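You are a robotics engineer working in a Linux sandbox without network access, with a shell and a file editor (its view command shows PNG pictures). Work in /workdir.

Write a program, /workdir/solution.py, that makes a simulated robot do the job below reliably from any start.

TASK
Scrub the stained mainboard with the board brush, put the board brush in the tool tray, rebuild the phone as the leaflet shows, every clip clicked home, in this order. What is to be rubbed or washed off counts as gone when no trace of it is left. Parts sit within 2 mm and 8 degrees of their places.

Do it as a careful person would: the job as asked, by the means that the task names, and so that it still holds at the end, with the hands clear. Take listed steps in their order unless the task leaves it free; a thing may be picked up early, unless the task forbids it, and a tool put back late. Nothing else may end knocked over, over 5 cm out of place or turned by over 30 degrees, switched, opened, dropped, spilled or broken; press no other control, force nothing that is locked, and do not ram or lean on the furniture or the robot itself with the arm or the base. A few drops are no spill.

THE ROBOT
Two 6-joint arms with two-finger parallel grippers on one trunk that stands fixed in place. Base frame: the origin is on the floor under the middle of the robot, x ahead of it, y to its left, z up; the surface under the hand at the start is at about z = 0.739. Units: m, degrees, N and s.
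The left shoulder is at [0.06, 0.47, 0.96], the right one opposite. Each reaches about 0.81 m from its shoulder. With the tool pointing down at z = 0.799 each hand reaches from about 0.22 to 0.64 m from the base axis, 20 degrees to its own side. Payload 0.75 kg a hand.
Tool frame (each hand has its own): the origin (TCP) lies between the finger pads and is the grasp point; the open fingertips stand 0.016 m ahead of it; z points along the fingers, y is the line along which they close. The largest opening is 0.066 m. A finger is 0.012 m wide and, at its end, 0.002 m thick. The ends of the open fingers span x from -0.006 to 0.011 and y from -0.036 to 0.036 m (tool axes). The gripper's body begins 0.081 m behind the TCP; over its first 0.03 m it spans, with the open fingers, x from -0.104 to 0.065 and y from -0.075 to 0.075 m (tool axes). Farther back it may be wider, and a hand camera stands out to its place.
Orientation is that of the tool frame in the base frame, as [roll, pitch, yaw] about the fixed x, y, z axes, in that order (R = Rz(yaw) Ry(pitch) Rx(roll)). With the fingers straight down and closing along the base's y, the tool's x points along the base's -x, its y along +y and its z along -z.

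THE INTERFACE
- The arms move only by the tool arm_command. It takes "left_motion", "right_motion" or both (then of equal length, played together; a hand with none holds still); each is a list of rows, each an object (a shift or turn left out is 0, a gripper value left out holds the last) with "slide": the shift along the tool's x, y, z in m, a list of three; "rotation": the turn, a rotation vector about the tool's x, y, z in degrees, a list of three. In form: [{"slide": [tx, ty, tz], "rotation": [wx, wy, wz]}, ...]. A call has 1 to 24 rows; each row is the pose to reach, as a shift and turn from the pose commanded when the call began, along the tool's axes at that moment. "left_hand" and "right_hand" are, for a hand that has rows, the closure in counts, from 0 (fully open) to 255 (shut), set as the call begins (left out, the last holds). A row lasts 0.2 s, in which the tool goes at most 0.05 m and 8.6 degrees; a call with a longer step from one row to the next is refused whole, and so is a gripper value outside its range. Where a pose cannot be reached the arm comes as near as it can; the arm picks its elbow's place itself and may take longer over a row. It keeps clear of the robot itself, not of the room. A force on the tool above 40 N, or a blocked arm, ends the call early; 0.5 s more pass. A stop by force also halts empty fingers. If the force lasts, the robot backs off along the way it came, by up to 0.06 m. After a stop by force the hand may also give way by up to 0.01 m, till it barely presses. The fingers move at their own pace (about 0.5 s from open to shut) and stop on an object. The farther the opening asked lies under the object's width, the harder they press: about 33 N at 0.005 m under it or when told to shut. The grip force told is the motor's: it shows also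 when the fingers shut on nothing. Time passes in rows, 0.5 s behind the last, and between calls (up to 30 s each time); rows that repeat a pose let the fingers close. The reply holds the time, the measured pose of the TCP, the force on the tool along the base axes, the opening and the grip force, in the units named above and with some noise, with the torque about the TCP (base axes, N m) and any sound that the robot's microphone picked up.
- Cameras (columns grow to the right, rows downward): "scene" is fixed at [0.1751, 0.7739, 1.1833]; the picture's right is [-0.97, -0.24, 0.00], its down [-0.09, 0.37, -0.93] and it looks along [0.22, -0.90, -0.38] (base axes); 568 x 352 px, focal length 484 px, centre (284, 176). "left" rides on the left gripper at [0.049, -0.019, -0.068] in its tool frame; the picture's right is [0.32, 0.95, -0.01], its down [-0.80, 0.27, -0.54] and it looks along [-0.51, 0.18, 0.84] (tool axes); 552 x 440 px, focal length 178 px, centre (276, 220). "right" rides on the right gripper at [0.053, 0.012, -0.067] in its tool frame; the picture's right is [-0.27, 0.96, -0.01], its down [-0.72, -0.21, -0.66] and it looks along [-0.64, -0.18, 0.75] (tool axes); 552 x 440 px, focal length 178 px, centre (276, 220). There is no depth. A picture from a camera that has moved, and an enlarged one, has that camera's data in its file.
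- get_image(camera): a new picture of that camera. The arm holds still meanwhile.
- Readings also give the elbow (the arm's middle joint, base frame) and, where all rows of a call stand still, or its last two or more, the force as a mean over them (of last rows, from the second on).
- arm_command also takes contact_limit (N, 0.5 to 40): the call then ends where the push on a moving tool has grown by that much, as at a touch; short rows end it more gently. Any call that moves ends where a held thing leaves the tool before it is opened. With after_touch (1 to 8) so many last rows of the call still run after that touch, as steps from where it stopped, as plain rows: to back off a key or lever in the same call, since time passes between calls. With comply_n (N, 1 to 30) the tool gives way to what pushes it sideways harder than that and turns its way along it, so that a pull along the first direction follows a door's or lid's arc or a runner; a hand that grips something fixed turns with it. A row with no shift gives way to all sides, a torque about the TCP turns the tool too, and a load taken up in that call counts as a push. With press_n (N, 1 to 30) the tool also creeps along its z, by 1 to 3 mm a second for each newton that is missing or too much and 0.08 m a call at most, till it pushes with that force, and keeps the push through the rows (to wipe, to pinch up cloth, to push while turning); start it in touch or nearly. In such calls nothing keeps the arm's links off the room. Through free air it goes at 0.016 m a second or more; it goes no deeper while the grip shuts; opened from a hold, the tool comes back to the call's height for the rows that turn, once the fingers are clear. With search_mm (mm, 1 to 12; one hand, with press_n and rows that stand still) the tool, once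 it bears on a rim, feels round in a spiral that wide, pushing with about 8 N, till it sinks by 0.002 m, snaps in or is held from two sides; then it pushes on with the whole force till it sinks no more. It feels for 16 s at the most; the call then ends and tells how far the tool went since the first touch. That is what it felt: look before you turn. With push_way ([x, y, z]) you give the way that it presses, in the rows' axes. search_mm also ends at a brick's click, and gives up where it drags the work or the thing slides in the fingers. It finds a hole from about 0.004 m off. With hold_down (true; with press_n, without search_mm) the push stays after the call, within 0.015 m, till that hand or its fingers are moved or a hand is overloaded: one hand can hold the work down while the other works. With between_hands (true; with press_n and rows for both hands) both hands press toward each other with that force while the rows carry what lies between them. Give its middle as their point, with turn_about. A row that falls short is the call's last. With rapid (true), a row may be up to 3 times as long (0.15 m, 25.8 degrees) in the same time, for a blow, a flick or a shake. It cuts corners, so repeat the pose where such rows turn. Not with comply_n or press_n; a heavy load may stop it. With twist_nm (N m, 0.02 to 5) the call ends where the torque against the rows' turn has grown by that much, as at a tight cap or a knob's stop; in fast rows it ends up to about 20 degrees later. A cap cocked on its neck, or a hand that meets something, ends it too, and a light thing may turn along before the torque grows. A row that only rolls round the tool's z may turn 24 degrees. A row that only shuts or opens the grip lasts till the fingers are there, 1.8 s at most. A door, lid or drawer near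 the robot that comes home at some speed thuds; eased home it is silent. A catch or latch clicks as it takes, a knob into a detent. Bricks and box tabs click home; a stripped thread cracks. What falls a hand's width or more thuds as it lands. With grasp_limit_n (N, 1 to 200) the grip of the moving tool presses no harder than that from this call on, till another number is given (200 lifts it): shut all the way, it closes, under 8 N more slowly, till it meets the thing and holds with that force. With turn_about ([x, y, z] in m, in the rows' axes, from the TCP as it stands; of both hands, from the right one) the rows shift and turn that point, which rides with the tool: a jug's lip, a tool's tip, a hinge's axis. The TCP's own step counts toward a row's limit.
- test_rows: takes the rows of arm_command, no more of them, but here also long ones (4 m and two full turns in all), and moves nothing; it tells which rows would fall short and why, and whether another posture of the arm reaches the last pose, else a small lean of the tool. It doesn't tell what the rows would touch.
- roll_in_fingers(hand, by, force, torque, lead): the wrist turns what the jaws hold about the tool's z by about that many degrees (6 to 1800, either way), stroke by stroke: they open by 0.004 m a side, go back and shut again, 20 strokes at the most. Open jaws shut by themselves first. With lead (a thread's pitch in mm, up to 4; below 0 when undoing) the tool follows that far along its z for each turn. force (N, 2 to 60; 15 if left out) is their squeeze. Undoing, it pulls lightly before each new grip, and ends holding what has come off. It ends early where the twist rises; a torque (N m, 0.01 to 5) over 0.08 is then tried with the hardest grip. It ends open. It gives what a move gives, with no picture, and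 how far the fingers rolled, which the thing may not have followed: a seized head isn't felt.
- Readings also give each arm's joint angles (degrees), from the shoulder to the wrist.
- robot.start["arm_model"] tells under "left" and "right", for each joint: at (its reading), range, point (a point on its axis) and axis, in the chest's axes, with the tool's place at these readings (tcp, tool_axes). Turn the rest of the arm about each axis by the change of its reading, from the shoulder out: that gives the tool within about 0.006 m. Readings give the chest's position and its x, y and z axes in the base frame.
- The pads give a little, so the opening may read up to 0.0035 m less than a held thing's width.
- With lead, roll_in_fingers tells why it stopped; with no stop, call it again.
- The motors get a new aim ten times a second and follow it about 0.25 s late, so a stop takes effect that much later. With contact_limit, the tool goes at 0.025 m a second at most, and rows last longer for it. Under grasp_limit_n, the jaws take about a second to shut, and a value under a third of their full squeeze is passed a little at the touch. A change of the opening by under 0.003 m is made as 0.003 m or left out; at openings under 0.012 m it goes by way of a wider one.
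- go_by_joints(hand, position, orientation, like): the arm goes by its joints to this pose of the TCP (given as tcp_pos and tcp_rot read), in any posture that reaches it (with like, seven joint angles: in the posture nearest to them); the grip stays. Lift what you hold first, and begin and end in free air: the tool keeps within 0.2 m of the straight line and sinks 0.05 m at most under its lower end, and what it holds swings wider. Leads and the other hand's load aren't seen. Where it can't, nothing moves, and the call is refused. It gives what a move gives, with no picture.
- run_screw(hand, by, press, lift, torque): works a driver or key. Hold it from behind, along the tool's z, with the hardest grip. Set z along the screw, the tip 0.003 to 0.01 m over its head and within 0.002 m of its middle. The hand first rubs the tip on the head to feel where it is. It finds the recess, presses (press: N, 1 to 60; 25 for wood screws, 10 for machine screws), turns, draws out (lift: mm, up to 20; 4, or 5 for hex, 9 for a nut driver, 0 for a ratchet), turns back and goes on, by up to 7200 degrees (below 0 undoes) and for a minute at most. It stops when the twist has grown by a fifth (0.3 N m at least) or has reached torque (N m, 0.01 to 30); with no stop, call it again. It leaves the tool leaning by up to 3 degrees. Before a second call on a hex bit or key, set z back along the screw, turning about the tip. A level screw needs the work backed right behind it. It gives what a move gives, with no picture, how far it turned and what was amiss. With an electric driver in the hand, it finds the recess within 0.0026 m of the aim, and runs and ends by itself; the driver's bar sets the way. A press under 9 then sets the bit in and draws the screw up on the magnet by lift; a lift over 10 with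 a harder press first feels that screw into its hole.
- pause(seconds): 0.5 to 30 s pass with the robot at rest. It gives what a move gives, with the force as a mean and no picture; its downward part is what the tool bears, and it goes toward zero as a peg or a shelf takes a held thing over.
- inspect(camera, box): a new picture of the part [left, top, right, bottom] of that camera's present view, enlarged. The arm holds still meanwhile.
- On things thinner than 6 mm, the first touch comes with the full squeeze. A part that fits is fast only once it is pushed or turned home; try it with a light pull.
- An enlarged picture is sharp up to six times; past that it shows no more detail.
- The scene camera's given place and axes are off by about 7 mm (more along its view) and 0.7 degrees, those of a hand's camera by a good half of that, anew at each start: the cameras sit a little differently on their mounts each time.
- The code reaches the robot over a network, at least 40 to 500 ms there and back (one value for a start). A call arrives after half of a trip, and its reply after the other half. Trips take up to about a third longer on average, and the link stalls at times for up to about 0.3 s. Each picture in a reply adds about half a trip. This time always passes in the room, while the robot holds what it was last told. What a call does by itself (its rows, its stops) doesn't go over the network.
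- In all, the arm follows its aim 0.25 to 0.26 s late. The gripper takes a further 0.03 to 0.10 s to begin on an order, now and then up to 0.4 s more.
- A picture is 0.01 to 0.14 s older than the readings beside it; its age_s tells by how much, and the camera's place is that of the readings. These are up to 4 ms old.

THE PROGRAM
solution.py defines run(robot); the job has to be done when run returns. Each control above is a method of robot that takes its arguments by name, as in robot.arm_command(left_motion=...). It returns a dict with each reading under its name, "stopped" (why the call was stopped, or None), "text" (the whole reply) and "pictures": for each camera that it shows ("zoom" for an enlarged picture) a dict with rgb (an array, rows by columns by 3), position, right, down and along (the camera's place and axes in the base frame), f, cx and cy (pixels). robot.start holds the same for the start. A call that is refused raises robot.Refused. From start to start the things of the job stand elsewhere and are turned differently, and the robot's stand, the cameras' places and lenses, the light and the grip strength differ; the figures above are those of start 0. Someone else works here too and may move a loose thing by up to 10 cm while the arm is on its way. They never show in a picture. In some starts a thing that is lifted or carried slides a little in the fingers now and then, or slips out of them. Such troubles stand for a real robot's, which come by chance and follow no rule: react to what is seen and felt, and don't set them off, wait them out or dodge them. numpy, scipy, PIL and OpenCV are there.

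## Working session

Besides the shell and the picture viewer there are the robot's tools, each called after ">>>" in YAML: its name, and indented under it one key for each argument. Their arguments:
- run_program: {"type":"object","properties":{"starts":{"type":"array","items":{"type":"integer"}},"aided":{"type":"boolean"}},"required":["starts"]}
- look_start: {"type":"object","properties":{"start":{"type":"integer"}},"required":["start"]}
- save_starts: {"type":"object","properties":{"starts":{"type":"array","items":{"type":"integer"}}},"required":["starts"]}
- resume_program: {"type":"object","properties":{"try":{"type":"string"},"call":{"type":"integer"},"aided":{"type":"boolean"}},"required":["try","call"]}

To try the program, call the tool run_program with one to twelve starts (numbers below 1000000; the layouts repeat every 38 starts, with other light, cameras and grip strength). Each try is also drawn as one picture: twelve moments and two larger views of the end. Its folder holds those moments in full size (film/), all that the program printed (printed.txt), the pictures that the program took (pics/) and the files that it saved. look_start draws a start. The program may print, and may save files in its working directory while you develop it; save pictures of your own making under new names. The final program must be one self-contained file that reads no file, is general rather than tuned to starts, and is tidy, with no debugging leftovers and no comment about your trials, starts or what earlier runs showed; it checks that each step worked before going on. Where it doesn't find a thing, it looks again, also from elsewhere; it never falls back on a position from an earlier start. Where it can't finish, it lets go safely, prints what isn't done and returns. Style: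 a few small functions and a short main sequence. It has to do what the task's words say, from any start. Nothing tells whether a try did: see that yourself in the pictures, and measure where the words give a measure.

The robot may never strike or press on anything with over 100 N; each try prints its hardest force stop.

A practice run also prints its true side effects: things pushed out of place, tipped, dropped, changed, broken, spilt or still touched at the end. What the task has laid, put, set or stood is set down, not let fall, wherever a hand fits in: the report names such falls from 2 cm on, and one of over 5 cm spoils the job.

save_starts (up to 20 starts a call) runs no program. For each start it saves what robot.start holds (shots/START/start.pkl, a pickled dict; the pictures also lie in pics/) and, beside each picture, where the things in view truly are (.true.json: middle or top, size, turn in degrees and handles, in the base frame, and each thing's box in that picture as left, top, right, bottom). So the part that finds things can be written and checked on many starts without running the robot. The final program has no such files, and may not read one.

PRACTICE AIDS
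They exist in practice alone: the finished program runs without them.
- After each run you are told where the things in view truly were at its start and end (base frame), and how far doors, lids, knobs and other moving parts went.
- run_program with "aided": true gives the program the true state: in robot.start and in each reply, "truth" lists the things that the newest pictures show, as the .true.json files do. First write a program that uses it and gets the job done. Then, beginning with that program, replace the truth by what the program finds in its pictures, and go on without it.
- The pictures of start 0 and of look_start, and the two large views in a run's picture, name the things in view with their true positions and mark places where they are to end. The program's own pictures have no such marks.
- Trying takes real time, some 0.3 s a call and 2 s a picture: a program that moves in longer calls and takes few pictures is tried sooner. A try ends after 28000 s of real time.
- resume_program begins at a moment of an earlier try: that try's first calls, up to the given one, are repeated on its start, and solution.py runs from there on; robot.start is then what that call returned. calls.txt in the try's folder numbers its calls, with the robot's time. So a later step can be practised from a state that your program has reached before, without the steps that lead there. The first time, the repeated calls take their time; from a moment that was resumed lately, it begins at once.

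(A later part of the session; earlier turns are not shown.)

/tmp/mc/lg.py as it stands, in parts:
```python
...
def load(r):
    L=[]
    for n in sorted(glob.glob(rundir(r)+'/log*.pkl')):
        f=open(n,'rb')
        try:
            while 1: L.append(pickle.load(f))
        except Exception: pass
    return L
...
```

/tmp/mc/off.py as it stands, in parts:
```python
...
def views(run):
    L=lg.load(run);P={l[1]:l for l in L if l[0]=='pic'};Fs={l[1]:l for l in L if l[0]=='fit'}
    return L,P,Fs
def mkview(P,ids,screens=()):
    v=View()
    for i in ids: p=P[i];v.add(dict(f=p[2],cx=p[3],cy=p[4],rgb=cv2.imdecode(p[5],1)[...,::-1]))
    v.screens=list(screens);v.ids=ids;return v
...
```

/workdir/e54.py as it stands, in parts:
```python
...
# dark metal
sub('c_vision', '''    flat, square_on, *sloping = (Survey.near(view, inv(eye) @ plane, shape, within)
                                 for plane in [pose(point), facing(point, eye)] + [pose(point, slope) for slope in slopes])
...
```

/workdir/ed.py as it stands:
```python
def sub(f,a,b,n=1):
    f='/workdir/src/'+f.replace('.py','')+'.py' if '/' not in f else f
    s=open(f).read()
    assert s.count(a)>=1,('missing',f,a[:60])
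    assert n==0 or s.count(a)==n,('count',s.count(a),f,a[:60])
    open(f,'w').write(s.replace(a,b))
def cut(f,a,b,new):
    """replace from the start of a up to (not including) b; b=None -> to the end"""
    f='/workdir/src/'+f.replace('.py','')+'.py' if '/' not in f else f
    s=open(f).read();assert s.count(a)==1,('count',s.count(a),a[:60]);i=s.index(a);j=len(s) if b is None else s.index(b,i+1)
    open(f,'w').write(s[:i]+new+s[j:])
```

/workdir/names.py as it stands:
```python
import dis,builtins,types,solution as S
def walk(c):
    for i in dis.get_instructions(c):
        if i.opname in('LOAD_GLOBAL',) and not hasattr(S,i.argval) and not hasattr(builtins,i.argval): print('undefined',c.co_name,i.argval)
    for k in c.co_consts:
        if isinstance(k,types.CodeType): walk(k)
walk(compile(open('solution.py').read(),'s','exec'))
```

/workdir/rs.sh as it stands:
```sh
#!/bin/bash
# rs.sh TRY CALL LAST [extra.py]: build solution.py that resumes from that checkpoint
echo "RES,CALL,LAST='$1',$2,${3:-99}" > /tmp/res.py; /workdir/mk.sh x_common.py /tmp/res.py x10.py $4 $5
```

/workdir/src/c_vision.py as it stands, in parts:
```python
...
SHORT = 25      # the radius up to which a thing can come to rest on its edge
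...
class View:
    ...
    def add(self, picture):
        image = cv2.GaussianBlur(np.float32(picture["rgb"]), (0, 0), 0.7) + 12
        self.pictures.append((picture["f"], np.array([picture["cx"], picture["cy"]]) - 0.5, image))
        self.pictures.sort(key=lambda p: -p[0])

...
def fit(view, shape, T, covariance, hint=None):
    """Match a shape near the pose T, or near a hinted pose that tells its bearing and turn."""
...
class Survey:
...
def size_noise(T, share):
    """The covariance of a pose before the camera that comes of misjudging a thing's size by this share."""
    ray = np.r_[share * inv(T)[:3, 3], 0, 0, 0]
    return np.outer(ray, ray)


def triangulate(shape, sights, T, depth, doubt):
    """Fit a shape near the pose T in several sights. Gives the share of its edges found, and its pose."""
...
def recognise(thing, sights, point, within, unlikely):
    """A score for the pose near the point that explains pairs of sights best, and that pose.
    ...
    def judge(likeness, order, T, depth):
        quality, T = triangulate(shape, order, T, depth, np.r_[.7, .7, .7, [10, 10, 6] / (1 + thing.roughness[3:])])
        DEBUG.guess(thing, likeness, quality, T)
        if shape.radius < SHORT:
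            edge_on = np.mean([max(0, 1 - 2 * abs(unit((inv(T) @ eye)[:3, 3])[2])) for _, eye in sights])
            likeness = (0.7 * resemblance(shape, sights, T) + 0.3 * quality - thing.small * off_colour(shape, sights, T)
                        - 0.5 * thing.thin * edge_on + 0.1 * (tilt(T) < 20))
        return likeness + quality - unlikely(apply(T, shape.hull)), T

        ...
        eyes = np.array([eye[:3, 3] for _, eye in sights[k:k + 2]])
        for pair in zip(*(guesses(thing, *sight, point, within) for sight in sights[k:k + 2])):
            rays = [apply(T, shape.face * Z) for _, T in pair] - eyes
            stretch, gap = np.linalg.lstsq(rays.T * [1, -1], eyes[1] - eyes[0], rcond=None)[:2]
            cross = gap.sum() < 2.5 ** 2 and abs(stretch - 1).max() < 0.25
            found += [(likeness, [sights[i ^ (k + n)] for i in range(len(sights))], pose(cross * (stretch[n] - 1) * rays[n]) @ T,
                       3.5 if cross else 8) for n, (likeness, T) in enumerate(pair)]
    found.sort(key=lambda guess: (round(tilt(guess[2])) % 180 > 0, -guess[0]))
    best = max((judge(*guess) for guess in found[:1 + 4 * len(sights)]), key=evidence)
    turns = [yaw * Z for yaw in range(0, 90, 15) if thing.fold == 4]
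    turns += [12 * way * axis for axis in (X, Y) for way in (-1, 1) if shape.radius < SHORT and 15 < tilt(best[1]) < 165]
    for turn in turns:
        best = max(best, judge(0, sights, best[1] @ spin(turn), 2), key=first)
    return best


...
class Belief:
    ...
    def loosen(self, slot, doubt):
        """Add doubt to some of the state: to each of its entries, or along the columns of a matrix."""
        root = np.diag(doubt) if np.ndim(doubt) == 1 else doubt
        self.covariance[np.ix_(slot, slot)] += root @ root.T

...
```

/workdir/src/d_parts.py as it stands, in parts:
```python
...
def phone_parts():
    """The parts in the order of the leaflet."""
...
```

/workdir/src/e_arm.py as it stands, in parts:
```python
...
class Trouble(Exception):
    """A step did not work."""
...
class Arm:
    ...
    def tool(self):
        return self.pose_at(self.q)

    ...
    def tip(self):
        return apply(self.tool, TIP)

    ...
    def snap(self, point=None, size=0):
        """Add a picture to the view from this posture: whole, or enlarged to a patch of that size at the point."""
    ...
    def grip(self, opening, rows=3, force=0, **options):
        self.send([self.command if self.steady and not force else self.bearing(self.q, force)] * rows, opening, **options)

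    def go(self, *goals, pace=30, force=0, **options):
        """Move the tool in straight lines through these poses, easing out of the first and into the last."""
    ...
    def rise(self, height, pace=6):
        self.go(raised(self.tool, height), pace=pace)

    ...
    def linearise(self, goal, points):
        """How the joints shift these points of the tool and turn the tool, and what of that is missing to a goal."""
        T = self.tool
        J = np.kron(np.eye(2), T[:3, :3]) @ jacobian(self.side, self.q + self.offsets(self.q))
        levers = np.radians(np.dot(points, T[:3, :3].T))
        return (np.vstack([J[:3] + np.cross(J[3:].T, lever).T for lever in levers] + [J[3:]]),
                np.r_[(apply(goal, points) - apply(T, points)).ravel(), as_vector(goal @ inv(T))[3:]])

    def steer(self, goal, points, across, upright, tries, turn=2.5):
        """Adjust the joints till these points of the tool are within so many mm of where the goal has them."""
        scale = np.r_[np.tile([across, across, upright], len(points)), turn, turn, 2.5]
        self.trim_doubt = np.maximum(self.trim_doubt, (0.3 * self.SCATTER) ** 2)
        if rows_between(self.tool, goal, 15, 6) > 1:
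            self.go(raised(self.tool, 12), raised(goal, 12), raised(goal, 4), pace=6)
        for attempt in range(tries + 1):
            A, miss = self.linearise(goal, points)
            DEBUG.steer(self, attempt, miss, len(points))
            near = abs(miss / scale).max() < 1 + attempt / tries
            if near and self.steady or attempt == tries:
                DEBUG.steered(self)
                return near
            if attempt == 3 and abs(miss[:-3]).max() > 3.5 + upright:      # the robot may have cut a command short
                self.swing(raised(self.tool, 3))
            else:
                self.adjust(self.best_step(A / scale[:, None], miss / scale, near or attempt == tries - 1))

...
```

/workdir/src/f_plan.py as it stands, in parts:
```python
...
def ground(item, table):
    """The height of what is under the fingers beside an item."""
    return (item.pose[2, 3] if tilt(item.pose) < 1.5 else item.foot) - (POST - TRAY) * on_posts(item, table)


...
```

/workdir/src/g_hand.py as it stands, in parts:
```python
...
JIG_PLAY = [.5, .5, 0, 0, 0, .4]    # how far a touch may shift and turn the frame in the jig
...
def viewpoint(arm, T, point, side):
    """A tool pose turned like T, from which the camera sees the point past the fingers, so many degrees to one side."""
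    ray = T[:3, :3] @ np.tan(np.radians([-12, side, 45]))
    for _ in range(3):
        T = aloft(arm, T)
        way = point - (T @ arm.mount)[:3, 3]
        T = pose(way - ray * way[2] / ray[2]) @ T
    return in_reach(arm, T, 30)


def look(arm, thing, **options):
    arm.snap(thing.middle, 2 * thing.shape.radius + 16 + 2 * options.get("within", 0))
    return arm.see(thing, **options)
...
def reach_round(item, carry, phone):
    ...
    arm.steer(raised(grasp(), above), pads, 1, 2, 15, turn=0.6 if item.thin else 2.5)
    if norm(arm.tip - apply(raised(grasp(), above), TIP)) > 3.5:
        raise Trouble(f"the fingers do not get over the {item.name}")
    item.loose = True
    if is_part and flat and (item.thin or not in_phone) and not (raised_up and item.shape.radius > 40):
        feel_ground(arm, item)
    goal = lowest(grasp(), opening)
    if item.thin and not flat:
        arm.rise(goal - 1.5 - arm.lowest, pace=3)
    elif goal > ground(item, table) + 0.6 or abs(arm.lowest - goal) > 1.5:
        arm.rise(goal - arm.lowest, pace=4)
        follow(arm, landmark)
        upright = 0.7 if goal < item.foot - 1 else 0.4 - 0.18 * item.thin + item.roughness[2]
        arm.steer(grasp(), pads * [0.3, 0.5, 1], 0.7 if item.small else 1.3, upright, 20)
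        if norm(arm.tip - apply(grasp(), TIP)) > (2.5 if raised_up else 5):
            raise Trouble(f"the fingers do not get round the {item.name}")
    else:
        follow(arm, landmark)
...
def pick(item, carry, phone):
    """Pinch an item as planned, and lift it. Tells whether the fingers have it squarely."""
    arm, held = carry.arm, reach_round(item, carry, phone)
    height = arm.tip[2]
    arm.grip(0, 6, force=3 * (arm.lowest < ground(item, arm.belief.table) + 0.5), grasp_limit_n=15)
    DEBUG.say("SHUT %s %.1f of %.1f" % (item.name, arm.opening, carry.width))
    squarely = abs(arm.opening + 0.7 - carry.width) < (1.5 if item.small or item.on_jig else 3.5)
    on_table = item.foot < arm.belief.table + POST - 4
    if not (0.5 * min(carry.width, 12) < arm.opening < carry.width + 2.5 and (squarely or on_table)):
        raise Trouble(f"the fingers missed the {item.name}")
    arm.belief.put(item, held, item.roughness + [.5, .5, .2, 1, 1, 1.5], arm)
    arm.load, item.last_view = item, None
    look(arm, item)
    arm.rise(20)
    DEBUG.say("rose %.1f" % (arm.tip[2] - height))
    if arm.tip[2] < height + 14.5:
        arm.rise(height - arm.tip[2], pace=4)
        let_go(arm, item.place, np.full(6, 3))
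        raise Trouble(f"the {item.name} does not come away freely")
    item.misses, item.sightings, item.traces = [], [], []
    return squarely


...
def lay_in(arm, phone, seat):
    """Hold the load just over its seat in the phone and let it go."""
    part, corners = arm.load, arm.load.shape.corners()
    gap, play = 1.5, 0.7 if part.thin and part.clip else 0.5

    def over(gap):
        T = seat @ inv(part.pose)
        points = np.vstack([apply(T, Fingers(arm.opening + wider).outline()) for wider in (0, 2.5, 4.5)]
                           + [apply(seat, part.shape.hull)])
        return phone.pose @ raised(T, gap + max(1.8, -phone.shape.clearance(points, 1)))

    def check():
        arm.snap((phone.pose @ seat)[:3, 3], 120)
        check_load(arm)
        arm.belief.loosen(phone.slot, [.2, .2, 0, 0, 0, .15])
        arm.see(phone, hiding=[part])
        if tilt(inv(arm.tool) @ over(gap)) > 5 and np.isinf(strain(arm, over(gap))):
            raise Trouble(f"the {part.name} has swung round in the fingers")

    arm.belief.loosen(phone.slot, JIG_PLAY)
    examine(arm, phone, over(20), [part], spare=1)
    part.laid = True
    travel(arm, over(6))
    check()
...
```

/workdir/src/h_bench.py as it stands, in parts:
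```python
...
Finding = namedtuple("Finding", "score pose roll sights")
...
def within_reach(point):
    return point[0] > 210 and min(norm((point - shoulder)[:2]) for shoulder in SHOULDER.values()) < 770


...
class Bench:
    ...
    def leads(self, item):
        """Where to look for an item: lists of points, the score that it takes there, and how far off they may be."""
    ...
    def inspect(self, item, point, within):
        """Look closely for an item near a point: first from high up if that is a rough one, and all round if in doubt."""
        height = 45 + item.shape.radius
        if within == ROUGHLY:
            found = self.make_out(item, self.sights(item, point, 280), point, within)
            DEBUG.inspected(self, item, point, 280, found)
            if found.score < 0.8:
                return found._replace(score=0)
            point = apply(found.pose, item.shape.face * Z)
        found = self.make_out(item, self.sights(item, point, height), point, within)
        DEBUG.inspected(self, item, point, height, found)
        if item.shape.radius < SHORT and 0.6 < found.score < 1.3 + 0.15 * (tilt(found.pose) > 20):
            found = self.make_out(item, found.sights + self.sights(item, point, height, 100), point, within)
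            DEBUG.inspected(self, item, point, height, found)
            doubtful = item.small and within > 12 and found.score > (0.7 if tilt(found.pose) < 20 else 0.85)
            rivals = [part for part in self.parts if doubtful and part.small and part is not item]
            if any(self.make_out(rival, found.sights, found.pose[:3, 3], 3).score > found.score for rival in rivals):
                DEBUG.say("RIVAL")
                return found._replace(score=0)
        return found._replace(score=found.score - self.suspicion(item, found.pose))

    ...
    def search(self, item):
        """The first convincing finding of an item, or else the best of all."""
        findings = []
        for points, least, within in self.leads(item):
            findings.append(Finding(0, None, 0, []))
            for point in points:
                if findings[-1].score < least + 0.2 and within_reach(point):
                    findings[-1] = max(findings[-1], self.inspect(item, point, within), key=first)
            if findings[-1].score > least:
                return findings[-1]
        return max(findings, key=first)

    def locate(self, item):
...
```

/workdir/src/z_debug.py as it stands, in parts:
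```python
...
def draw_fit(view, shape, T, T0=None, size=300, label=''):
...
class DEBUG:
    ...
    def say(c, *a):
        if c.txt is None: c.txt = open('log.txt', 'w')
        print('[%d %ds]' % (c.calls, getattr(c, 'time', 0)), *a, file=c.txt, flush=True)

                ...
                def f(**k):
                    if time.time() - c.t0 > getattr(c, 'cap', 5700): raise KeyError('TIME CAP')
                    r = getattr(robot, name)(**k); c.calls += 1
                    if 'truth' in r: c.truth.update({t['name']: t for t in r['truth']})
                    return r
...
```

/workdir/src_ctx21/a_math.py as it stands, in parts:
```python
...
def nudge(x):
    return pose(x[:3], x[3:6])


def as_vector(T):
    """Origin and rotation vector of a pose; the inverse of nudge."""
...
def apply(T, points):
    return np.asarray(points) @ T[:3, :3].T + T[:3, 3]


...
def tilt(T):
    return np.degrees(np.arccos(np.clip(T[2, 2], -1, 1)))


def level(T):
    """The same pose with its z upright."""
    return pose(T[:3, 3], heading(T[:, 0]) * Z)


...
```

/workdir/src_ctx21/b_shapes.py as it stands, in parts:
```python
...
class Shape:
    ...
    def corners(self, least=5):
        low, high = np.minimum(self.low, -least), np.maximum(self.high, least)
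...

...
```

```bash
cd /workdir && grep -n -A3 '"flat battery"' src/b_shapes.py; sed -n '/^class Shape/,$p' src/b_shapes.py | head -90; cat > t112.py <<'E'
from off import *
out=[]
for a in sys.argv[1:]:
    r,k=a.split(':');k=int(k)
    L,P,F=views(r);f=F[k]
    item=[p for p in phone_parts() if p.name==f[2]][0]
    sights=[(mkview(P,i,s),e) for i,s,e in zip(f[3],f[4],f[5])]
    T=level(f[7])
    for v,e in sights:
        S=np.diag([2,2,2,.05,.05,2])**2+size_noise(inv(e)@T,0.03)
        q,m,_=fit(v,item.shape,inv(e)@T,S);print(q,m,(inv(T)@e)[:3,3])
        out.append(draw_fit(v,item.shape,inv(e)@T@nudge(m),None,480,''))
cv2.imwrite('v/a.png',np.hstack(out))
E
timeout 100 python3 t112.py 051_start474:260 051_start468:281
```

```text
208:    "flat battery": capped(box(74.6, 55.4, radius=.5), 4.9, DARK, rect(-37.3, -30.45, -27.7, 27.7), GOLD),
209-    "link ribbon": [(box(54.3, 6), None, 1.35, ORANGE)] + [(box(5.9, 6, x), 0, 1.55, None) for x in (-30.1, 30.1)],
210-    "board shield": [
211-        (polygon(16.2, 29.85, 2.6, 29.85, 2.6, 12.95, -16.2, 12.95, -16.2, -29.85, 16.2, -29.85), 0, 1, WHITE),
class Shape:
    """Points along the edges of some prisms, and a height map that tells which of them an eye sees."""
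    CELL = 0.07

    def __init__(self, prisms):
        self.prisms = prisms = sorted(prisms, key=lambda prism: prism[2])
        extent = np.ptp(np.concatenate([rings(prism[0])[0] for prism in prisms]), axis=0).max()
        self.step = np.clip(extent / 60, 0.5, 1.5)
        traces = [self.trace(ring, foot, top) for outline, foot, top, _ in prisms for ring in rings(outline)]
        self.points, self.ways = np.hsplit(np.concatenate(traces), 2)
        self.low, self.high = self.points.min(0), self.points.max(0)
        self.labels = np.zeros(self.cell(self.high + 1).astype(int)[::-1], np.uint8)
        for label, prism in enumerate(prisms, 1):
            cv2.fillPoly(self.labels, [np.int32(self.cell(ring) * 16) for ring in rings(prism[0])], label, shift=4)
        self.tops = np.array([-1e3] + [prism[2] for prism in prisms])
        self.colours = np.log(12 + np.array([np.full(3, np.nan if c is None else c, float)
                                             for c in [None] + [prism[3] for prism in prisms]]))
        self.face = np.median(self.tops[self.labels[::4, ::4][self.labels[::4, ::4] > 0]])
        self.radius = norm(self.points - self.face * Z, axis=1).max()
        self.hull = np.r_[self.points[::3], self.points[::3] * [1, 1, 0]]

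    def trace(self, ring, foot, top):
        """Rows of point and direction along the edges of one wall."""
        sides = np.roll(ring, -1, 0) - ring
        ends, ways = np.cumsum(norm(sides, axis=1)), unit(sides)
        along = np.arange(self.step / 2, ends[-1], self.step)
        i = np.searchsorted(ends, along)
        flat = ring[i] + sides[i] + ways[i] * (along - ends[i])[:, None]
        rows = [np.c_[flat, np.full(len(i), z), ways[i], np.zeros(len(i))] for z in (top, foot) if z is not None]
        if foot is not None:
            rows += [[[*corner, z, *Z]] for corner in ring[::1 + len(ring) // 20]
                     for z in np.arange(foot + self.step, top - self.step / 2, self.step)]
        return np.concatenate(rows)

    def cell(self, points):
        return (points[..., :2] - self.low[:2] + 1) / self.CELL

    def label(self, points):
        i = (self.cell(points) + 0.5).astype(int)
        rows, columns = self.labels.shape
        return self.labels[i[..., 1].clip(0, rows - 1), i[..., 0].clip(0, columns - 1)]

    def clearance(self, points, margin):
        """How far the lowest of these points is above the shape, were they this far off to any side."""
        tops = np.max([self.tops[self.label(points[..., :2] + shift)] for shift in disc(2 * margin)[::4]], 0)
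        return (points[..., 2] - tops).min(-1)

    def corners(self, least=5):
        low, high = np.minimum(self.low, -least), np.maximum(self.high, least)
        return np.c_[rect(low[0], high[0], low[1], high[1]), np.zeros(4)]

    def cast(self, eye, points):
        """For the rays through these points: the prism hit, whether on its side, and how far before the point."""
        axis = np.argmax(abs(eye) * [1, 1, max(2, self.radius / 4)])
        levels = np.arange(self.low[axis] - 0.25, self.high[axis] + 0.5, 0.25)
        levels = np.union1d(levels, self.tops[1:] if axis == 2 else [])[::-1 if eye[axis] > 0 else 1]
        rays, rows = unit(points - eye), np.arange(len(points))
        depth = (levels - points[:, [axis]]) / rays[:, [axis]]
        samples = points[:, None] + rays[:, None] * depth[..., None]
        labels, z = self.label(samples), samples[..., 2]
        hit = (self.low[2] < z + 1e-4) & (z - 1e-4 < self.tops[labels])
        k = hit.argmax(1)
        label, before = np.where(hit.any(1), labels[rows, k], 0), z[rows, k - 1]
        side = (self.low[2] < before + 1e-4) & (before - 1e-4 < self.tops[label])
        return np.where(before + 1e-4 < self.low[2], label > 0, label), side, np.where(label > 0, -depth[rows, k], -1e3)

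    def edges(self, eye):
        """The edge points that the eye sees, their directions and the change of colour across them."""
        across = 0.17 * unit(np.cross(self.points - eye, self.ways))
        (a, side_a, near_a), (b, side_b, near_b) = (self.cast(eye, self.points + s * across) for s in (-1, 1))
        distinct = np.where(side_a & side_b, abs(near_a - near_b) > 1, (a != b) | (side_a != side_b))
        seen = distinct & (abs(np.maximum(near_a, near_b)) < 0.8) & (np.minimum(near_a, near_b) < 0.2)
        return self.points[seen], self.ways[seen], (self.colours[b] - self.colours[a])[seen]

    def drawing(self, cell, background, attitude):
        """Its colours and its area from above when it is turned so, with the middle of its face in the middle."""
        n = int(self.radius / cell) + 4
        steps = (np.arange(-3 * n, 3 * n) + 0.5) * cell / 3
        points = (np.stack(np.meshgrid(steps, steps), -1) @ attitude[:2, :3] + self.face * Z).reshape(-1, 3)
        label, side = self.cast(1e4 * attitude[2, :3], points)[:2] if tilt(attitude) else (self.label(points), False)
        palette = np.c_[np.exp(self.colours), np.ones(len(self.colours))]
        palette[np.isnan(palette[:, 0]), :3] = PLATE
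        palette[0, :3], palette[0, 3] = background, 0
        fine = np.float32(palette)[label]
        fine[side] *= [0.7, 0.7, 0.7, 1]
        return cv2.resize(fine.reshape(6 * n, 6 * n, 4), (2 * n, 2 * n), interpolation=cv2.INTER_AREA)


TIP = np.array([3.2, 0, 17.0])      # the middle of the shut fingers' end, in the tool's axes
TIP_WIDTH = 11.6                    # as far as touching goes
0.6732268568663281 [ 5.67  5.94  9.64 -0.02 -0.02  0.61] [122.26 170.32 347.91]
0.7050095932972691 [ 2.15 -5.46 -6.14  0.03 -0.04  0.52] [-114.1   181.84  346.49]
0.8007294227954802 [-0.58  2.65 -0.58 -0.06  0.02  0.09] [ -11.85 -179.04  358.22]
0.7188968088323003 [ 5.95 -2.28  8.89 -0.    0.    0.17] [178.66 -51.72 357.73]
```

View /workdir/v/a.png

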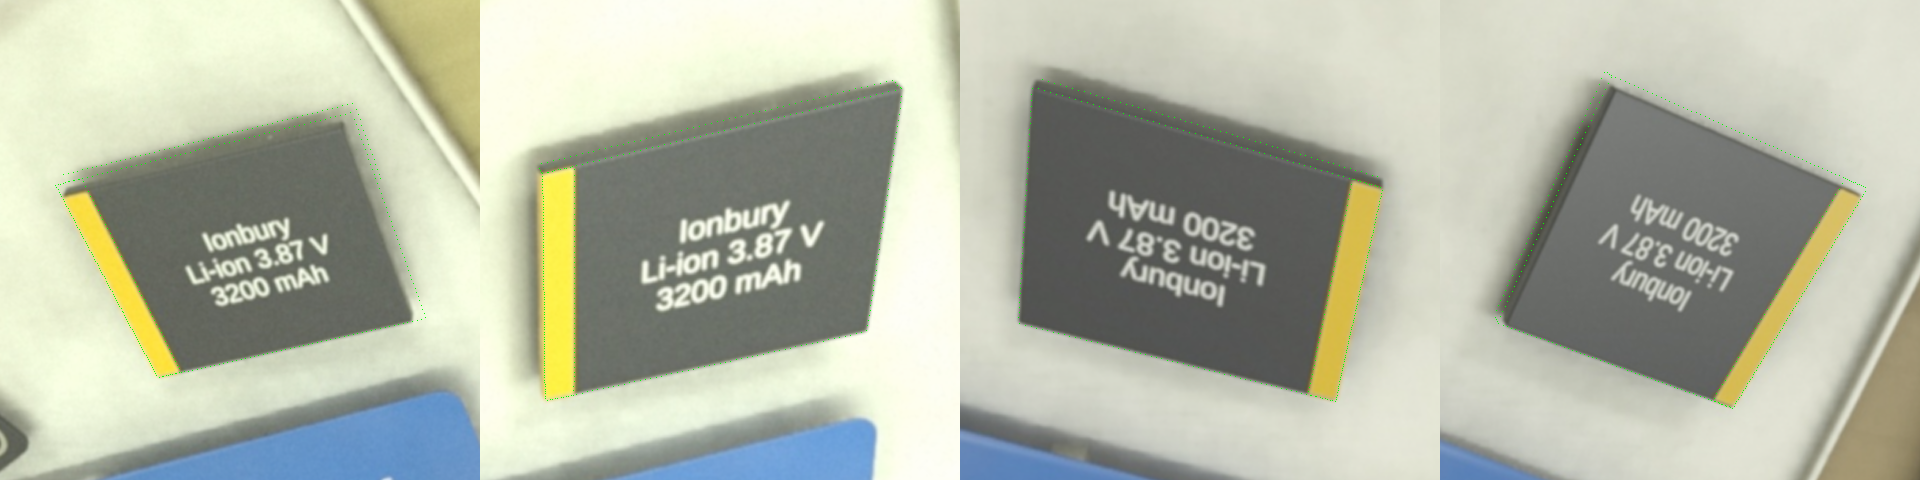

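```bash
cd /workdir && cp -r src src_ctx22 && cat > e55.py <<'E'
from ed import *
sub('c_vision',"""        quality, T = triangulate(shape, order, T, depth, np.r_[.7, .7, .7, [10, 10, 6] / (1 + thing.roughness[3:])])
""","""        turn_doubt = min(1, depth / 2) / (1 + thing.roughness[3:]) * [10, 10, 6]
        quality, T = triangulate(shape, order, T, depth, np.r_[.7, .7, .7, turn_doubt])
""")
sub('c_vision',"""    best = max((judge(*guess) for guess in found[:1 + 4 * len(sights)]), key=evidence)
""","""    held_close = [(*found[0][:3], 0.3)] * int(shape.radius > SHORT)     # a free fit may stray to the edge of a shadow
    best = max((judge(*guess) for guess in found[:1 + 4 * len(sights)] + held_close), key=evidence)
""")
sub('h_bench',"            if found.score < 0.8:\n","            if found.score < (0.8 if item.shape.radius < SHORT else 0.6):\n")
sub('h_bench',"""        findings = []
        for points, least, within in self.leads(item):
            findings.append(Finding(0, None, 0, []))
            for point in points:
                if findings[-1].score < least + 0.2 and within_reach(point):
                    findings[-1] = max(findings[-1], self.inspect(item, point, within), key=first)
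            if findings[-1].score > least:
                return findings[-1]
""","""        findings = []
        for points, least, within in self.leads(item):
            best = Finding(0, None, 0, [])
            for point in points:
                if best.score < least + 0.2 and within_reach(point):
                    best = max(best, self.inspect(item, point, within), key=first)
            if best.score > least:
                return best
            findings.append(best._replace(score=best.score + 0.2 * (points is item.traces)))
""")
sub('e_arm',"""        for attempt in range(tries + 1):
            A, miss = self.linearise(goal, points)
""","""        clicks = self.clicks
        for attempt in range(tries + 1):
            A, miss = self.linearise(goal, points)
""")
sub('e_arm',"            if near and self.steady or attempt == tries:\n","            if near and self.steady or attempt == tries or self.clicks > clicks:\n")
sub('g_hand',"""    part, corners = arm.load, arm.load.shape.corners()
""","""    part, corners, clicks = arm.load, arm.load.shape.corners(), arm.clicks
""")
sub('g_hand',"""    def check():
        arm.snap((phone.pose @ seat)[:3, 3], 120)
""","""    def in_line():
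        if arm.clicks > clicks:
            return True
        arm.snap((phone.pose @ seat)[:3, 3], 120)
""")
sub('g_hand',"""            raise Trouble(f"the {part.name} has swung round in the fingers")

    arm.belief.loosen(phone.slot, JIG_PLAY)
""","""            raise Trouble(f"the {part.name} has swung round in the fingers")
        DEBUG.say("hover", as_vector(inv(phone.pose @ seat) @ part.place), arm.force)
        return abs(apply(part.place, corners) - apply(phone.pose @ seat, corners))[:, :2].max() < play

    arm.belief.loosen(phone.slot, JIG_PLAY)
""")
sub('g_hand',"""    check()
    for _ in range(3):
        if not arm.steer(over(gap), apply(part.pose, corners), 0.6 * play, 0.9, 25):
            gap += 0.6
        check()
        DEBUG.say("hover", as_vector(inv(phone.pose @ seat) @ part.place), arm.force)
        if abs(apply(part.place, corners) - apply(phone.pose @ seat, corners))[:, :2].max() < play:
            break
""","""    in_line()
    for _ in range(0 if arm.clicks > clicks else 3):
        if not arm.steer(over(gap), apply(part.pose, corners), 0.6 * play, 0.9, 25):
            gap += 0.6
        if in_line():
            break
""")
sub('g_hand','''"""Hold the load just over its seat in the phone and let it go."""''','''"""Hold the load just over its seat in the phone and let it go; at once, should its clip take it."""''')
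E
python3 e55.py && ./rs.sh x 0 && python3 names.py; cat > t113.py <<'E'
from off import *
import re,time
cases=[]
for f in glob.glob('runs/04[6-9]_*/log.txt')+glob.glob('runs/051*/log.txt'):
    for l in open(f):
        m=re.search(r'INSPECT (\d+) (.*) h(\d+) score (\S+) like \d+ \[(.*?)\].*true \[(.*?)\]\s+(\d+)',l)
        if m:
            try: p=np.array(m[5].split(),float);t=np.array(m[6].split(),float)
            except: continue
            if m[2] in('flat battery','back cover') and norm(p[:2]-t[:2])<12 and float(m[4])<1.2: cases.append((f[5:17],int(m[1]),m[2],m[3],m[4],m[7]))
print(cases)
seen=set()
for r,k,n,h,s,t in cases:
    if (r,h) in seen: continue
    seen.add((r,h))
    L,P,F=views(r);f=F[k]
    item=[p for p in phone_parts() if p.name==n][0]
    sights=[(mkview(P,i,s),e) for i,s,e in zip(f[3],f[4],f[5])]
    sc,T=recognise(item,sights,f[6],21,lambda h:0);print(r,k,n,h,s,'true tilt',t,'->','%.2f tilt %.1f'%(sc,tilt(T)))
E
timeout 100 python3 -u t113.py
```

```text
[('049_start443', 215, 'flat battery', '280', '1.00', '0'), ('048_start381', 253, 'flat battery', '91', '1.17', '0'), ('046_start281', 314, 'flat battery', '280', '1.19', '0'), ('048_start410', 228, 'flat battery', '280', '0.65', '0'), ('049_start442', 266, 'flat battery', '280', '0.96', '0'), ('048_start384', 273, 'flat battery', '280', '0.66', '0'), ('048_start384', 435, 'back cover', '126', '1.19', '21'), ('049_start436', 289, 'flat battery', '280', '0.64', '0'), ('046_start270', 273, 'flat battery', '280', '0.63', '0'), ('046_start270', 278, 'flat battery', '280', '1.16', '0'), ('046_start295', 287, 'flat battery', '280', '0.64', '0'), ('046_start295', 293, 'flat battery', '280', '1.11', '0'), ('047_start308', 319, 'flat battery', '280', '0.65', '0'), ('047_start308', 528, 'back cover',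 '126', '0.52', '0'), ('047_start308', 529, 'back cover', '126', '0.64', '0'), ('047_start308', 530, 'back cover', '280', '0.68', '0'), ('047_start308', 533, 'back cover', '126', '0.92', '0'), ('047_start308', 536, 'back cover', '126', '0.89', '0'), ('047_start308', 542, 'back cover', '126', '0.65', '0'), ('047_start308', 543, 'back cover', '126', '0.62', '0'), ('047_start333', 317, 'flat battery', '280', '0.66', '0'), ('047_start333', 323, 'flat battery', '280', '0.93', '0'), ('051_start468', 281, 'flat battery', '280', '0.63', '0'), ('051_start471', 214, 'flat battery', '280', '1.08', '0'), ('051_start474', 260, 'flat battery', '280', '0.65', '0'), ('051_start474', 265, 'flat battery', '280', '0.68', '0'), ('051_start474', 273, 'flat battery', '280', '0.67', '0'), ('051_start474', 294, 'flat battery', '280', '0.68', '0'), ('051_start474', 303, 'flat battery', '280', '0.67', '0'), ('051_start474', 344, 'flat battery', '280', '0.68', '0')]
049_start443 215 flat battery 280 1.00 true tilt 0 -> 1.48 tilt 0.8
048_start381 253 flat battery 91 1.17 true tilt 0 -> 0.80 tilt 0.5
046_start281 314 flat battery 280 1.19 true tilt 0 -> 1.17 tilt 1.9
048_start410 228 flat battery 280 0.65 true tilt 0 -> 1.49 tilt 0.7
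049_start442 266 flat battery 280 0.96 true tilt 0 -> 1.47 tilt 1.2
048_start384 273 flat battery 280 0.66 true tilt 0 -> 0.66 tilt 4.8
048_start384 435 back cover 126 1.19 true tilt 21 -> 1.17 tilt 21.3
049_start436 289 flat battery 280 0.64 true tilt 0 -> 0.64 tilt 5.9
046_start270 273 flat battery 280 0.63 true tilt 0 -> 0.63 tilt 5.0
046_start295 287 flat battery 280 0.64 true tilt 0 -> 0.64 tilt 2.6
047_start308 319 flat battery 280 0.65 true tilt 0 -> 0.65 tilt 4.3
047_start308 528 back cover 126 0.52 true tilt 0 -> 1.37 tilt 1.4
047_start333 317 flat battery 280 0.66 true tilt 0 -> 0.65 tilt 2.2
051_start468 281 flat battery 280 0.63 true tilt 0 -> 0.63 tilt 2.2
051_start471 214 flat battery 280 1.08 true tilt 0 -> 1.26 tilt 2.0
051_start474 260 flat battery 280 0.65 true tilt 0 -> 0.65 tilt 5.9
```

```bash
cd /workdir && cat src/z_debug.py | cut -c1-260; cat rs.sh; cat tidy.py; cat smoke.py | cut -c1-200; head -20 src/a_math.py; grep -n "POST\b.*=\|^TRAY\|^JIG" src/b_shapes.py
```

```text
import pickle, time, re, os
np.set_printoptions(precision=2, suppress=True, linewidth=200)


def draw_fit(view, shape, T, T0=None, size=300, label=''):
    P = shape.edges(inv(T)[:3, 3])[0]
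    C = apply(T, P); P = P[view.clear(C)]; C = apply(T, P)
    best = None
    for f, c, im in view.pictures:
        u = C[:, :2] / C[:, 2:] * f + c
        ok = ((u > 0) & (u < im.shape[1::-1])).all(1)
        if best is None or ok.sum() * f > best[0]: best = (ok.sum() * f, f, c, im, u[ok])
    _, f, c, im, u = best
    lo, hi = (u.min(0), u.max(0)) if len(u) else (np.zeros(2), np.array(im.shape[1::-1]))
    w = min(max((hi - lo).max() * 1.15 + 40, 60), 552); k = size / w; o = (lo + hi) / 2 - w / 2
    out = cv2.warpAffine(np.uint8(255 * ((im[..., ::-1] - 12).clip(0, 255) / 255) ** .75), np.c_[np.eye(2) * k, -o * k], (size, size), flags=cv2.INTER_CUBIC)
    for TT, col, st in ((T0, (0, 0, 255), 4), (T, (0, 255, 0), 1)):
        if TT is None: continue
        C = apply(TT, P[::st])
        for x, y in np.round((C[:, :2] / C[:, 2:] * f + c - o) * k).astype(int):
            if 0 <= x < size and 0 <= y < size: out[y, x] = col
    cv2.putText(out, label, (2, 11), 0, .38, (0, 0, 0), 3); cv2.putText(out, label, (2, 11), 0, .38, (0, 255, 255), 1)
    return out


class DEBUG:
    n = 0; npic = 0; calls = 0; log = None; txt = None

    @classmethod
    def keep(c, *a):
        if c.log is None or c.log.tell() > 3.5e7: c.log = open('log%05d.pkl' % c.npic, 'wb')
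        pickle.dump(a, c.log); c.log.flush()

    @classmethod
    def say(c, *a):
        if c.txt is None: c.txt = open('log.txt', 'w')
        print('[%d %ds]' % (c.calls, getattr(c, 'time', 0)), *a, file=c.txt, flush=True)

    @classmethod
    def trouble(c, t):
        import traceback
        c.say('TROUBLE', t if isinstance(t, Trouble) else traceback.format_exc()[-700:])

    @classmethod
    def picture(c, arm, p):
        c.npic += 1
        arm.view.ids = getattr(arm.view, 'ids', []) + [c.npic]
        c.keep('pic', c.npic, p['f'], p['cx'], p['cy'], cv2.imencode('.jpg', p['rgb'][..., ::-1], [cv2.IMWRITE_JPEG_QUALITY, 95])[1], arm.side, arm.q, arm.eye, arm.mount, arm.opening, arm.belief.table, arm.belief.state[arm.slot])

    @classmethod
    def fit(c, arm, view, thing, T, S, move, quality, surprise):
        c.n += 1
        c.say('  fit', c.n, 'pic', c.npic, arm.side[0], thing.name, 'held' if thing.hand else '', 'q %.2f s %.1f' % (quality, surprise), move, 'sd', np.sqrt(np.diag(S)))
        im = draw_fit(view, thing.shape, T @ nudge(move), T, label='%d %s q%.2f s%.1f' % (c.n, thing.name, quality, surprise))
        c.keep('fit', c.n, thing.name, view.ids, view.screens, T, S, move, quality, surprise, cv2.imencode('.png', im)[1], arm.side, arm.q, bool(thing.hand))

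    @classmethod
    def guess(c, thing, likeness, qualities, T):
        c.guesses = getattr(c, 'guesses', [])[-20:] + [(round(float(likeness), 2), np.array(qualities), round(tilt(T)), T[:3, 3])]

    @classmethod
    def scan(c, scan, arm):
        c.keep('scan', c.calls, arm.view.ids, arm.view.screens, arm.eye, scan.plane, scan.half)

    @classmethod
    def room(c, image, room):
        im = np.uint8((image[..., ::-1] - 12).clip(0, 255)); im[room <= 0, 1] //= 2; im[room > 25, 0] = 255
        cv2.imwrite('room%d.png' % c.calls, im.transpose(1, 0, 2)[::-1, ::-1])

    @classmethod
    def watch(c, w, after):
        t = c.truth.get(w.item.name)
        c.keep('watch', c.calls, w.item.name, [(v.ids, v.screens, e) for v, e in (w.before, after)], w.ends, w.origin, t)

    @classmethod
    def changes(c, then, now, change, merit, peaks):
        im = [np.uint8((np.exp(a[..., ::-1]) - 12).clip(0, 255)) for a in (then, now)] + [np.uint8(np.dstack([(change * 500).clip(0, 255)] * 3))]
        order = peaks[np.argsort(-merit[tuple(peaks.T)])][:5]
        for k, (y, x) in enumerate(order): cv2.putText(im[2], '%d %.2f' % (k, merit[y, x]), (int(x) + 8, int(y)), 0, .45, (0, 255, 255))
        cv2.imwrite('change%d.png' % c.calls, np.hstack(im)); c.say('CHANGES', merit[tuple(order.T)] * 100)

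    @classmethod
    def tpose(c, n):
        t = c.truth[n]; return pose(np.r_[t['centre'][:2], t['foot_top_z'][0]] * 1000, t['yaw'] * Z)

    @classmethod
    def rel(c, n):
        if n not in c.truth: return ()
        return np.round(as_vector(inv(c.tpose('phone frame')) @ c.tpose(n))[[0, 1, 2, 5]], 1), 'tilt', c.truth[n]['tilt']

    @classmethod
    def inspected(c, bench, item, point, height, found):
        c.n += 1; t = c.truth.get(item.name); score, T, roll, sights = found; item.shape = item.sides[roll]
        c.say('INSPECT', c.n, item.name + (' roll %d' % roll if roll else ''), 'h%d' % height, 'score %.2f' % score, 'like', len(sights), np.round(T[:3, 3] - bench.belief.table * Z, 1), 'off %.0f' % norm((T[:3, 3] - point)[:2]), 'tilt %.0f yaw %.0f' % (tilt(T)
              *(('true', np.round(np.array(t['centre'][:2]) * 1000), t['tilt'], t['yaw']) if t else ()))
        im = [draw_fit(v, item.shape, inv(e) @ T, None, 150, '%d %s %.2f' % (c.n, item.name[:12], score)) for v, e in sights]
        im += [0 * im[0]] * (4 - len(im)); im = np.vstack([np.hstack(im[:2]), np.hstack(im[2:])])
        c.keep('fit', c.n, item.name, [v.ids for v, e in sights], [v.screens for v, e in sights], [e for v, e in sights], point, T, score, 0, cv2.imencode('.png', im)[1], bench.arm.side, bench.arm.q, 'inspect', t, c.truth.get('phone frame'), bench.phone.pose, 

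    @classmethod
    def misfit(c, arm, part, seat, sights, quality, T, colour=0):
        c.n += 1
        c.say('MISFIT', c.n, part.name, 'q %.2f c %.2f' % (quality, colour), np.round(as_vector(inv(pose(seat[:3, 3])) @ T @ inv(seat) @ pose(seat[:3, 3])), 1), *c.rel(part.name))
        im = [draw_fit(v, part.shape, inv(e) @ T, inv(e) @ seat, 150, '%d %s %.2f' % (c.n, part.name[:12], quality)) for v, e in sights]
        im = np.vstack([np.hstack(im[:2]), np.hstack([im[2], 0 * im[2]])])
        c.keep('fit', c.n, part.name, [v.ids for v, e in sights], [v.screens for v, e in sights], [e for v, e in sights], seat, T, quality, 0, cv2.imencode('.png', im)[1], arm.side, arm.q, 'misfit')

    @classmethod
    def move(c, arm):
        r = arm.reply
        c.keep('move', c.calls, arm.side, arm.command, arm.q, arm.force, arm.tool, r['time_s'], r[arm.side + '_moment'], arm.opening, r[arm.side + '_finger_force']); c.time = r['time_s']
        extra = [l for l in r['text'].split('\n') if not re.match(r'(time_s|left_|right_|chest|stops so far|left joints allow|right joints allow)', l) and l.strip()]
        if r['stopped'] or extra: c.say('  TEXT', extra)

    @classmethod
    def steer(c, arm, attempt, miss, n):
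        if attempt == 0: c.trail = []
        u = spin(heading(arm.tip - SHOULDER[arm.side]) * Z)[:3, :3]
        e = np.r_[miss[:3 * n].reshape(-1, 3).mean(0) @ u, miss[3 * n:] @ u]
        c.trail.append((e, arm.q.copy(), arm.command.copy()))

    @classmethod
    def steered(c, arm):
        c.keep('steer', c.calls, c.trail)
        c.say('  steer', len(c.trail) - 1, 'from', c.trail[0][0], 'to', c.trail[-1][0], 'q', np.round(arm.q))

    @classmethod
    def wrap(c, robot):
        class W:
            start = robot.start; Refused = robot.Refused
            def __getattr__(s, name):
                def f(**k):
                    if time.time() - c.t0 > getattr(c, 'cap', 5700): raise KeyError('TIME CAP')
                    r = getattr(robot, name)(**k); c.calls += 1
                    if 'truth' in r: c.truth.update({t['name']: t for t in r['truth']})
                    return r
                return f
        c.t0 = time.time()
        c.truth = {t['name']: t for t in robot.start.get('truth', [])}
        return W()

    @classmethod
    def checkpoint(c, state, label):
        def enc(o, seen):
            if type(o).__name__ == 'W': return ('robot',)
            if isinstance(o, Shape): return ('shape', o.prisms)
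            if isinstance(o, View): return ('view', [(f, m, np.float16(i)) for f, m, i in o.pictures if f > 5000 and label[0] == "0"])
            if isinstance(o, (list, tuple)): return ('list' if isinstance(o, list) else 'tuple', [enc(x, seen) for x in o])
            if isinstance(o, dict): return ('dict', [(enc(k, seen), enc(x, seen)) for k, x in o.items() if k not in ('pictures', 'truth')])
            if type(o).__name__ in globals() and hasattr(o, '__dict__'):
                if id(o) in seen: return ('ref', id(o))
                seen.add(id(o)); return ('obj', id(o), type(o).__name__, enc(o.__dict__, seen))
            return ('val', o)
        pickle.dump((enc(state, set()), c.calls, c.n, c.npic, c.truth), open('ck%d.pkl' % c.calls, 'wb'))
        c.say('CHECKPOINT', label)

    @classmethod
    def restore(c, robot, path):
        objs = {}
        def dec(e):
            k = e[0]
            if k == 'robot': return robot
            if k == 'shape': return Shape(e[1])
            if k == 'view':
                v = View(); v.pictures = [(f, m, np.float32(i)) for f, m, i in (e[1] if len(e) > 1 else [])]; return v
            if k in ('list', 'tuple'): return (list if k == 'list' else tuple)([dec(x) for x in e[1]])
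            if k == 'dict': return {dec(a): dec(b) for a, b in e[1]}
            if k == 'ref': return objs[e[1]]
            if k == 'obj':
                o = objs[e[1]] = object.__new__(globals()[e[2]]); o.__dict__.update(dec(e[3])); return o
            return e[1]
        e, c.calls, c.n, c.npic, c.truth = pickle.load(open(path, 'rb'))
        return dec(e)
#!/bin/bash
# rs.sh TRY CALL LAST [extra.py]: build solution.py that resumes from that checkpoint
echo "RES,CALL,LAST='$1',$2,${3:-99}" > /tmp/res.py; /workdir/mk.sh x_common.py /tmp/res.py x10.py $4 $5
"""build the self-contained solution without the debugging statements: tidy.py [target]"""
import ast, sys
text = ''.join(open('src/%s.py' % n).read() for n in 'a_math b_shapes c_vision d_parts e_arm f_plan g_hand h_bench i_job'.split())
text = text.replace('DEBUG.trouble(trouble)\n            if attempt == TRIES - 1:\n                raise\n',
                    'if attempt == TRIES - 1:\n                raise\n            print(f"Trying again, as {trouble}.")\n')
drop = set()
for node in ast.walk(ast.parse(text)):
    if isinstance(node, ast.Expr) and ast.unparse(node).startswith(('DEBUG.', 'out.append')):
        drop |= set(range(node.lineno, node.end_lineno + 1))
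text = ''.join(l for k, l in enumerate(text.splitlines(True), 1) if k not in drop)
for a, b in [("T, clicks, out = arm.tool, arm.clicks, []", "T, clicks = arm.tool, arm.clicks"),
             ("for likeness, T in Scan(arm, aim).find(self.phone):", "for _, T in Scan(arm, aim).find(self.phone):"),
             ("    height = touch(arm, aim(), opening)\n    return height\n", "    return touch(arm, aim(), opening)\n")]:
    assert text.count(a) == 1, a
    text = text.replace(a, b)
assert 'DEBUG' not in text
open(sys.argv[1] if sys.argv[1:] else 'solution.py', 'w').write(text)
# names that are never used
tree = ast.parse(text)
loads = {n.id for n in ast.walk(tree) if isinstance(n, ast.Name) and isinstance(n.ctx, ast.Load)} | {n.attr for n in ast.walk(tree) if isinstance(n, ast.Attribute) and isinstance(n.ctx, ast.Load)}
for n in ast.walk(tree):
    name = n.name if isinstance(n, (ast.FunctionDef, ast.ClassDef)) else n.id if isinstance(n, ast.Name) else n.attr if isinstance(n, ast.Attribute) else (n.asname or n.name) if isinstance(n, ast.alias) else None
    if name and name not in loads and not name.startswith('_'): print('unused', name, getattr(n, 'lineno', ''))
for f in ast.walk(tree):
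    if isinstance(f, ast.FunctionDef):
        used = {n.id for n in ast.walk(f) if isinstance(n, ast.Name) and isinstance(n.ctx, ast.Load)}
        for n in ast.walk(f):
            name = n.id if isinstance(n, ast.Name) else n.arg if isinstance(n, ast.arg) else None
            if name and name not in used and name not in ('_', 'self'): print('unused in', f.name, name)
print(len(text.splitlines()), 'lines, longest', max(map(len, text.splitlines())))
"""run the steps on a kinematic fake robot, to catch crashes"""
import solution as S
from off import *
import traceback,time,os
run=sys.argv[1];b=ck(run,1);truth=dict(DEBUG.truth);os.chdir('/tmp')
rng=np.random.default_rng(0);img=np.uint8(rng.uniform(100,140,(440,552,3)))
state={'w':10}
class Fake:
    class Refused(Exception): pass
    def __getattr__(s,name):
        def f(**k):
            side=k.get('hand') or k.get('camera') or ('left' if 'left_motion' in k else 'right' if 'right_motion' in k else b.arm.side)
            A=[a for a in b.arms if a.side==side][0];q=A.q;op=A.opening
            if name=='arm_command':
                m=k[side+'_motion'][-1];c=inverse(side,forward(side,A.command)@pose(np.array(m['slide'])*1000,m['rotation']))
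                d=c-A.lead(q);band=A.friction*A.dead_band(q);q=c-(A.lead(c)-c)-np.clip(d,-band,band)
                if side+'_hand' in k: op=max(66*(1-k[side+'_hand']/255),state['w']-.7 if 'grasp_limit_n' in k else 0)
            if name=='go_by_joints': c=np.delete(k['like'],2);q=c-(A.lead(c)-c)
            T=forward(side,q);E=T@A.given_mount
            p=dict(rgb=img,f=178.,cx=276.,cy=220.,position=E[:3,3]/1000,right=E[:3,0],down=E[:3,1],along=E[:3,2])
            r={'text':'','stopped':None,'time_s':1,'pictures':{side:p,'zoom':p}}
            for n,v in (('joint angles',np.insert(q,2,0)),('tcp_pos',T[:3,3]/1000),('tcp_rot',Rotation.from_matrix(T[:3,:3]).as_euler('xyz',degrees=True)),('contact_force',[0,0,0]),('moment',[0,0,0]),
            return r
        return f
b.post_yaw=truth["stained mainboard"]["yaw"];new=phone_parts();b.parts=new;b.brush.chunky=False
for a in b.arms: a.robot=Fake()
def obs(self,arm,view,thing,least=0,hints=0): thing.seen=self.expect(arm,thing)[0];return .8
S.Belief.observe=obs;S.Arm.hints=lambda *a,**k:[None]
def loc(self,item):
    self.belief.put(item,level(item.pose) if item.pose is not None else true_pose(b,truth,item.name),np.ones(6));item.clutter=lambda P:0
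S.Bench.locate=loc
op=S.pick
def pk(item,carry,ph): state['w']=carry.width;return op(item,carry,ph)
S.pick=pk
S.triangulate=lambda shape,sights,T,*a:(.8,T)
opr=S.press
def pr(arm,l): opr(arm,l);arm.clicks+=1
S.press=pr
for name,f,p in steps(b)[1:]:
    if f is stow or len(sys.argv)>2 and not any(w in name for w in sys.argv[2:]) or p.name not in truth: continue
    t=time.time()
    try: f(b,p);print(name,'ok %.0fs'%(time.time()-t))
    except Trouble as e: print(name,e,'%.0fs'%(time.time()-t));recover(b)
    except Exception: print(name,traceback.format_exc()[-800:])
from collections import namedtuple
from contextlib import suppress
from itertools import product
from operator import itemgetter

import cv2
import numpy as np
from numpy.linalg import inv, norm
from scipy import fft
from scipy.ndimage import gaussian_filter1d, percentile_filter
from scipy.spatial.transform import Rotation

# ---------------------------------------------------------------- geometry
# Lengths are in mm, angles in degrees, poses are 4 x 4 matrices.

X, Y, Z = np.eye(3)
first = itemgetter(0)


def pose(shift=(0, 0, 0), turn=(0, 0, 0)):
166:JIG, POST, TRAY = 20.0, 13.0, 4.0   # heights over the table
168:JIG_TOP = [(box(193.3, 109.3, radius=1), None, -0.1, 70)] + [prism for corner in rect(-1, 1, -1, 1) for prism in (
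```

```bash
cd /workdir && cat > e56.py <<'E'
from ed import *
sub('h_bench',"(0.8 if item.shape.radius < SHORT else 0.6)","(0.8 if item.shape.radius < SHORT else 0.55)")
sub('g_hand',"        arm.rise(goal - 1.5 - arm.lowest, pace=3)\n","        arm.rise(goal - 1.5 - item.broad * min(len(item.misses), 3) - arm.lowest, pace=3)\n")
sub('g_hand',"""    height = arm.tip[2]
    arm.grip(0, 6, force=3 * (arm.lowest < ground(item, arm.belief.table) + 0.5), grasp_limit_n=15)
""","""    height, grounded = arm.tip[2], arm.lowest < ground(item, arm.belief.table) + 0.5 + 7 * item.broad * abs(arm.tool[2, 1])
    arm.grip(0, 6, force=3 * grounded, grasp_limit_n=15)
""")
sub('z_debug',"'cap', 5700","'cap', 6300")
E
python3 e56.py && ./rs.sh x 0 && python3 names.py; cat x10.py; timeout 100 python3 -u smoke.py 049_start442 selfie battery cover
```

```text
import traceback,glob
def resumed(robot):
    """the checkpoint whose arms stand like the robot's now"""
    for f in sorted(glob.glob('/workdir/runs/%s/ck*.pkl'%RES)):
        if f.endswith('ck%d.pkl'%CALL): return DEBUG.restore(robot,f)
def refresh(b):
    new=phone_parts()
    for p,n in zip(b.parts,new):
        for k,v in n.__dict__.items():
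            if k not in ('pose','hand','slot','clutter','misses'): setattr(p,k,v)
def main(robot):
    if robot.start['time_s']>1: b,k0=resumed(robot);refresh(b)
    else: b,k0=Bench(robot),0;b.get_bearings()
    todo=[s[1:] for s in steps(b)[1:]]
    for k,(f,p) in list(enumerate(todo))[k0:]:
        DEBUG.checkpoint((b,k),'%d %s cpu %d'%(k,p.name,time.process_time()))
        if k>LAST: return
        try: persist(b,f,p)
        except (Hopeless,*MISHAPS) as e: say("FAILED",p.name,e);recover(b)
    b.use(None);DEBUG.checkpoint((b,99),'end')
    for p in b.parts: say('END',p.name,*DEBUG.rel(p.name),'want',p.seats[0][:3,3])
def run(robot):
    try: main(DEBUG.wrap(robot))
    except Exception: say(traceback.format_exc()[-900:])
fitting the selfie camera the selfie camera is not at its seat 2s
fitting the flat battery the flat battery is not at its seat 2s
fitting the back cover the back cover is not at its seat 2s
```

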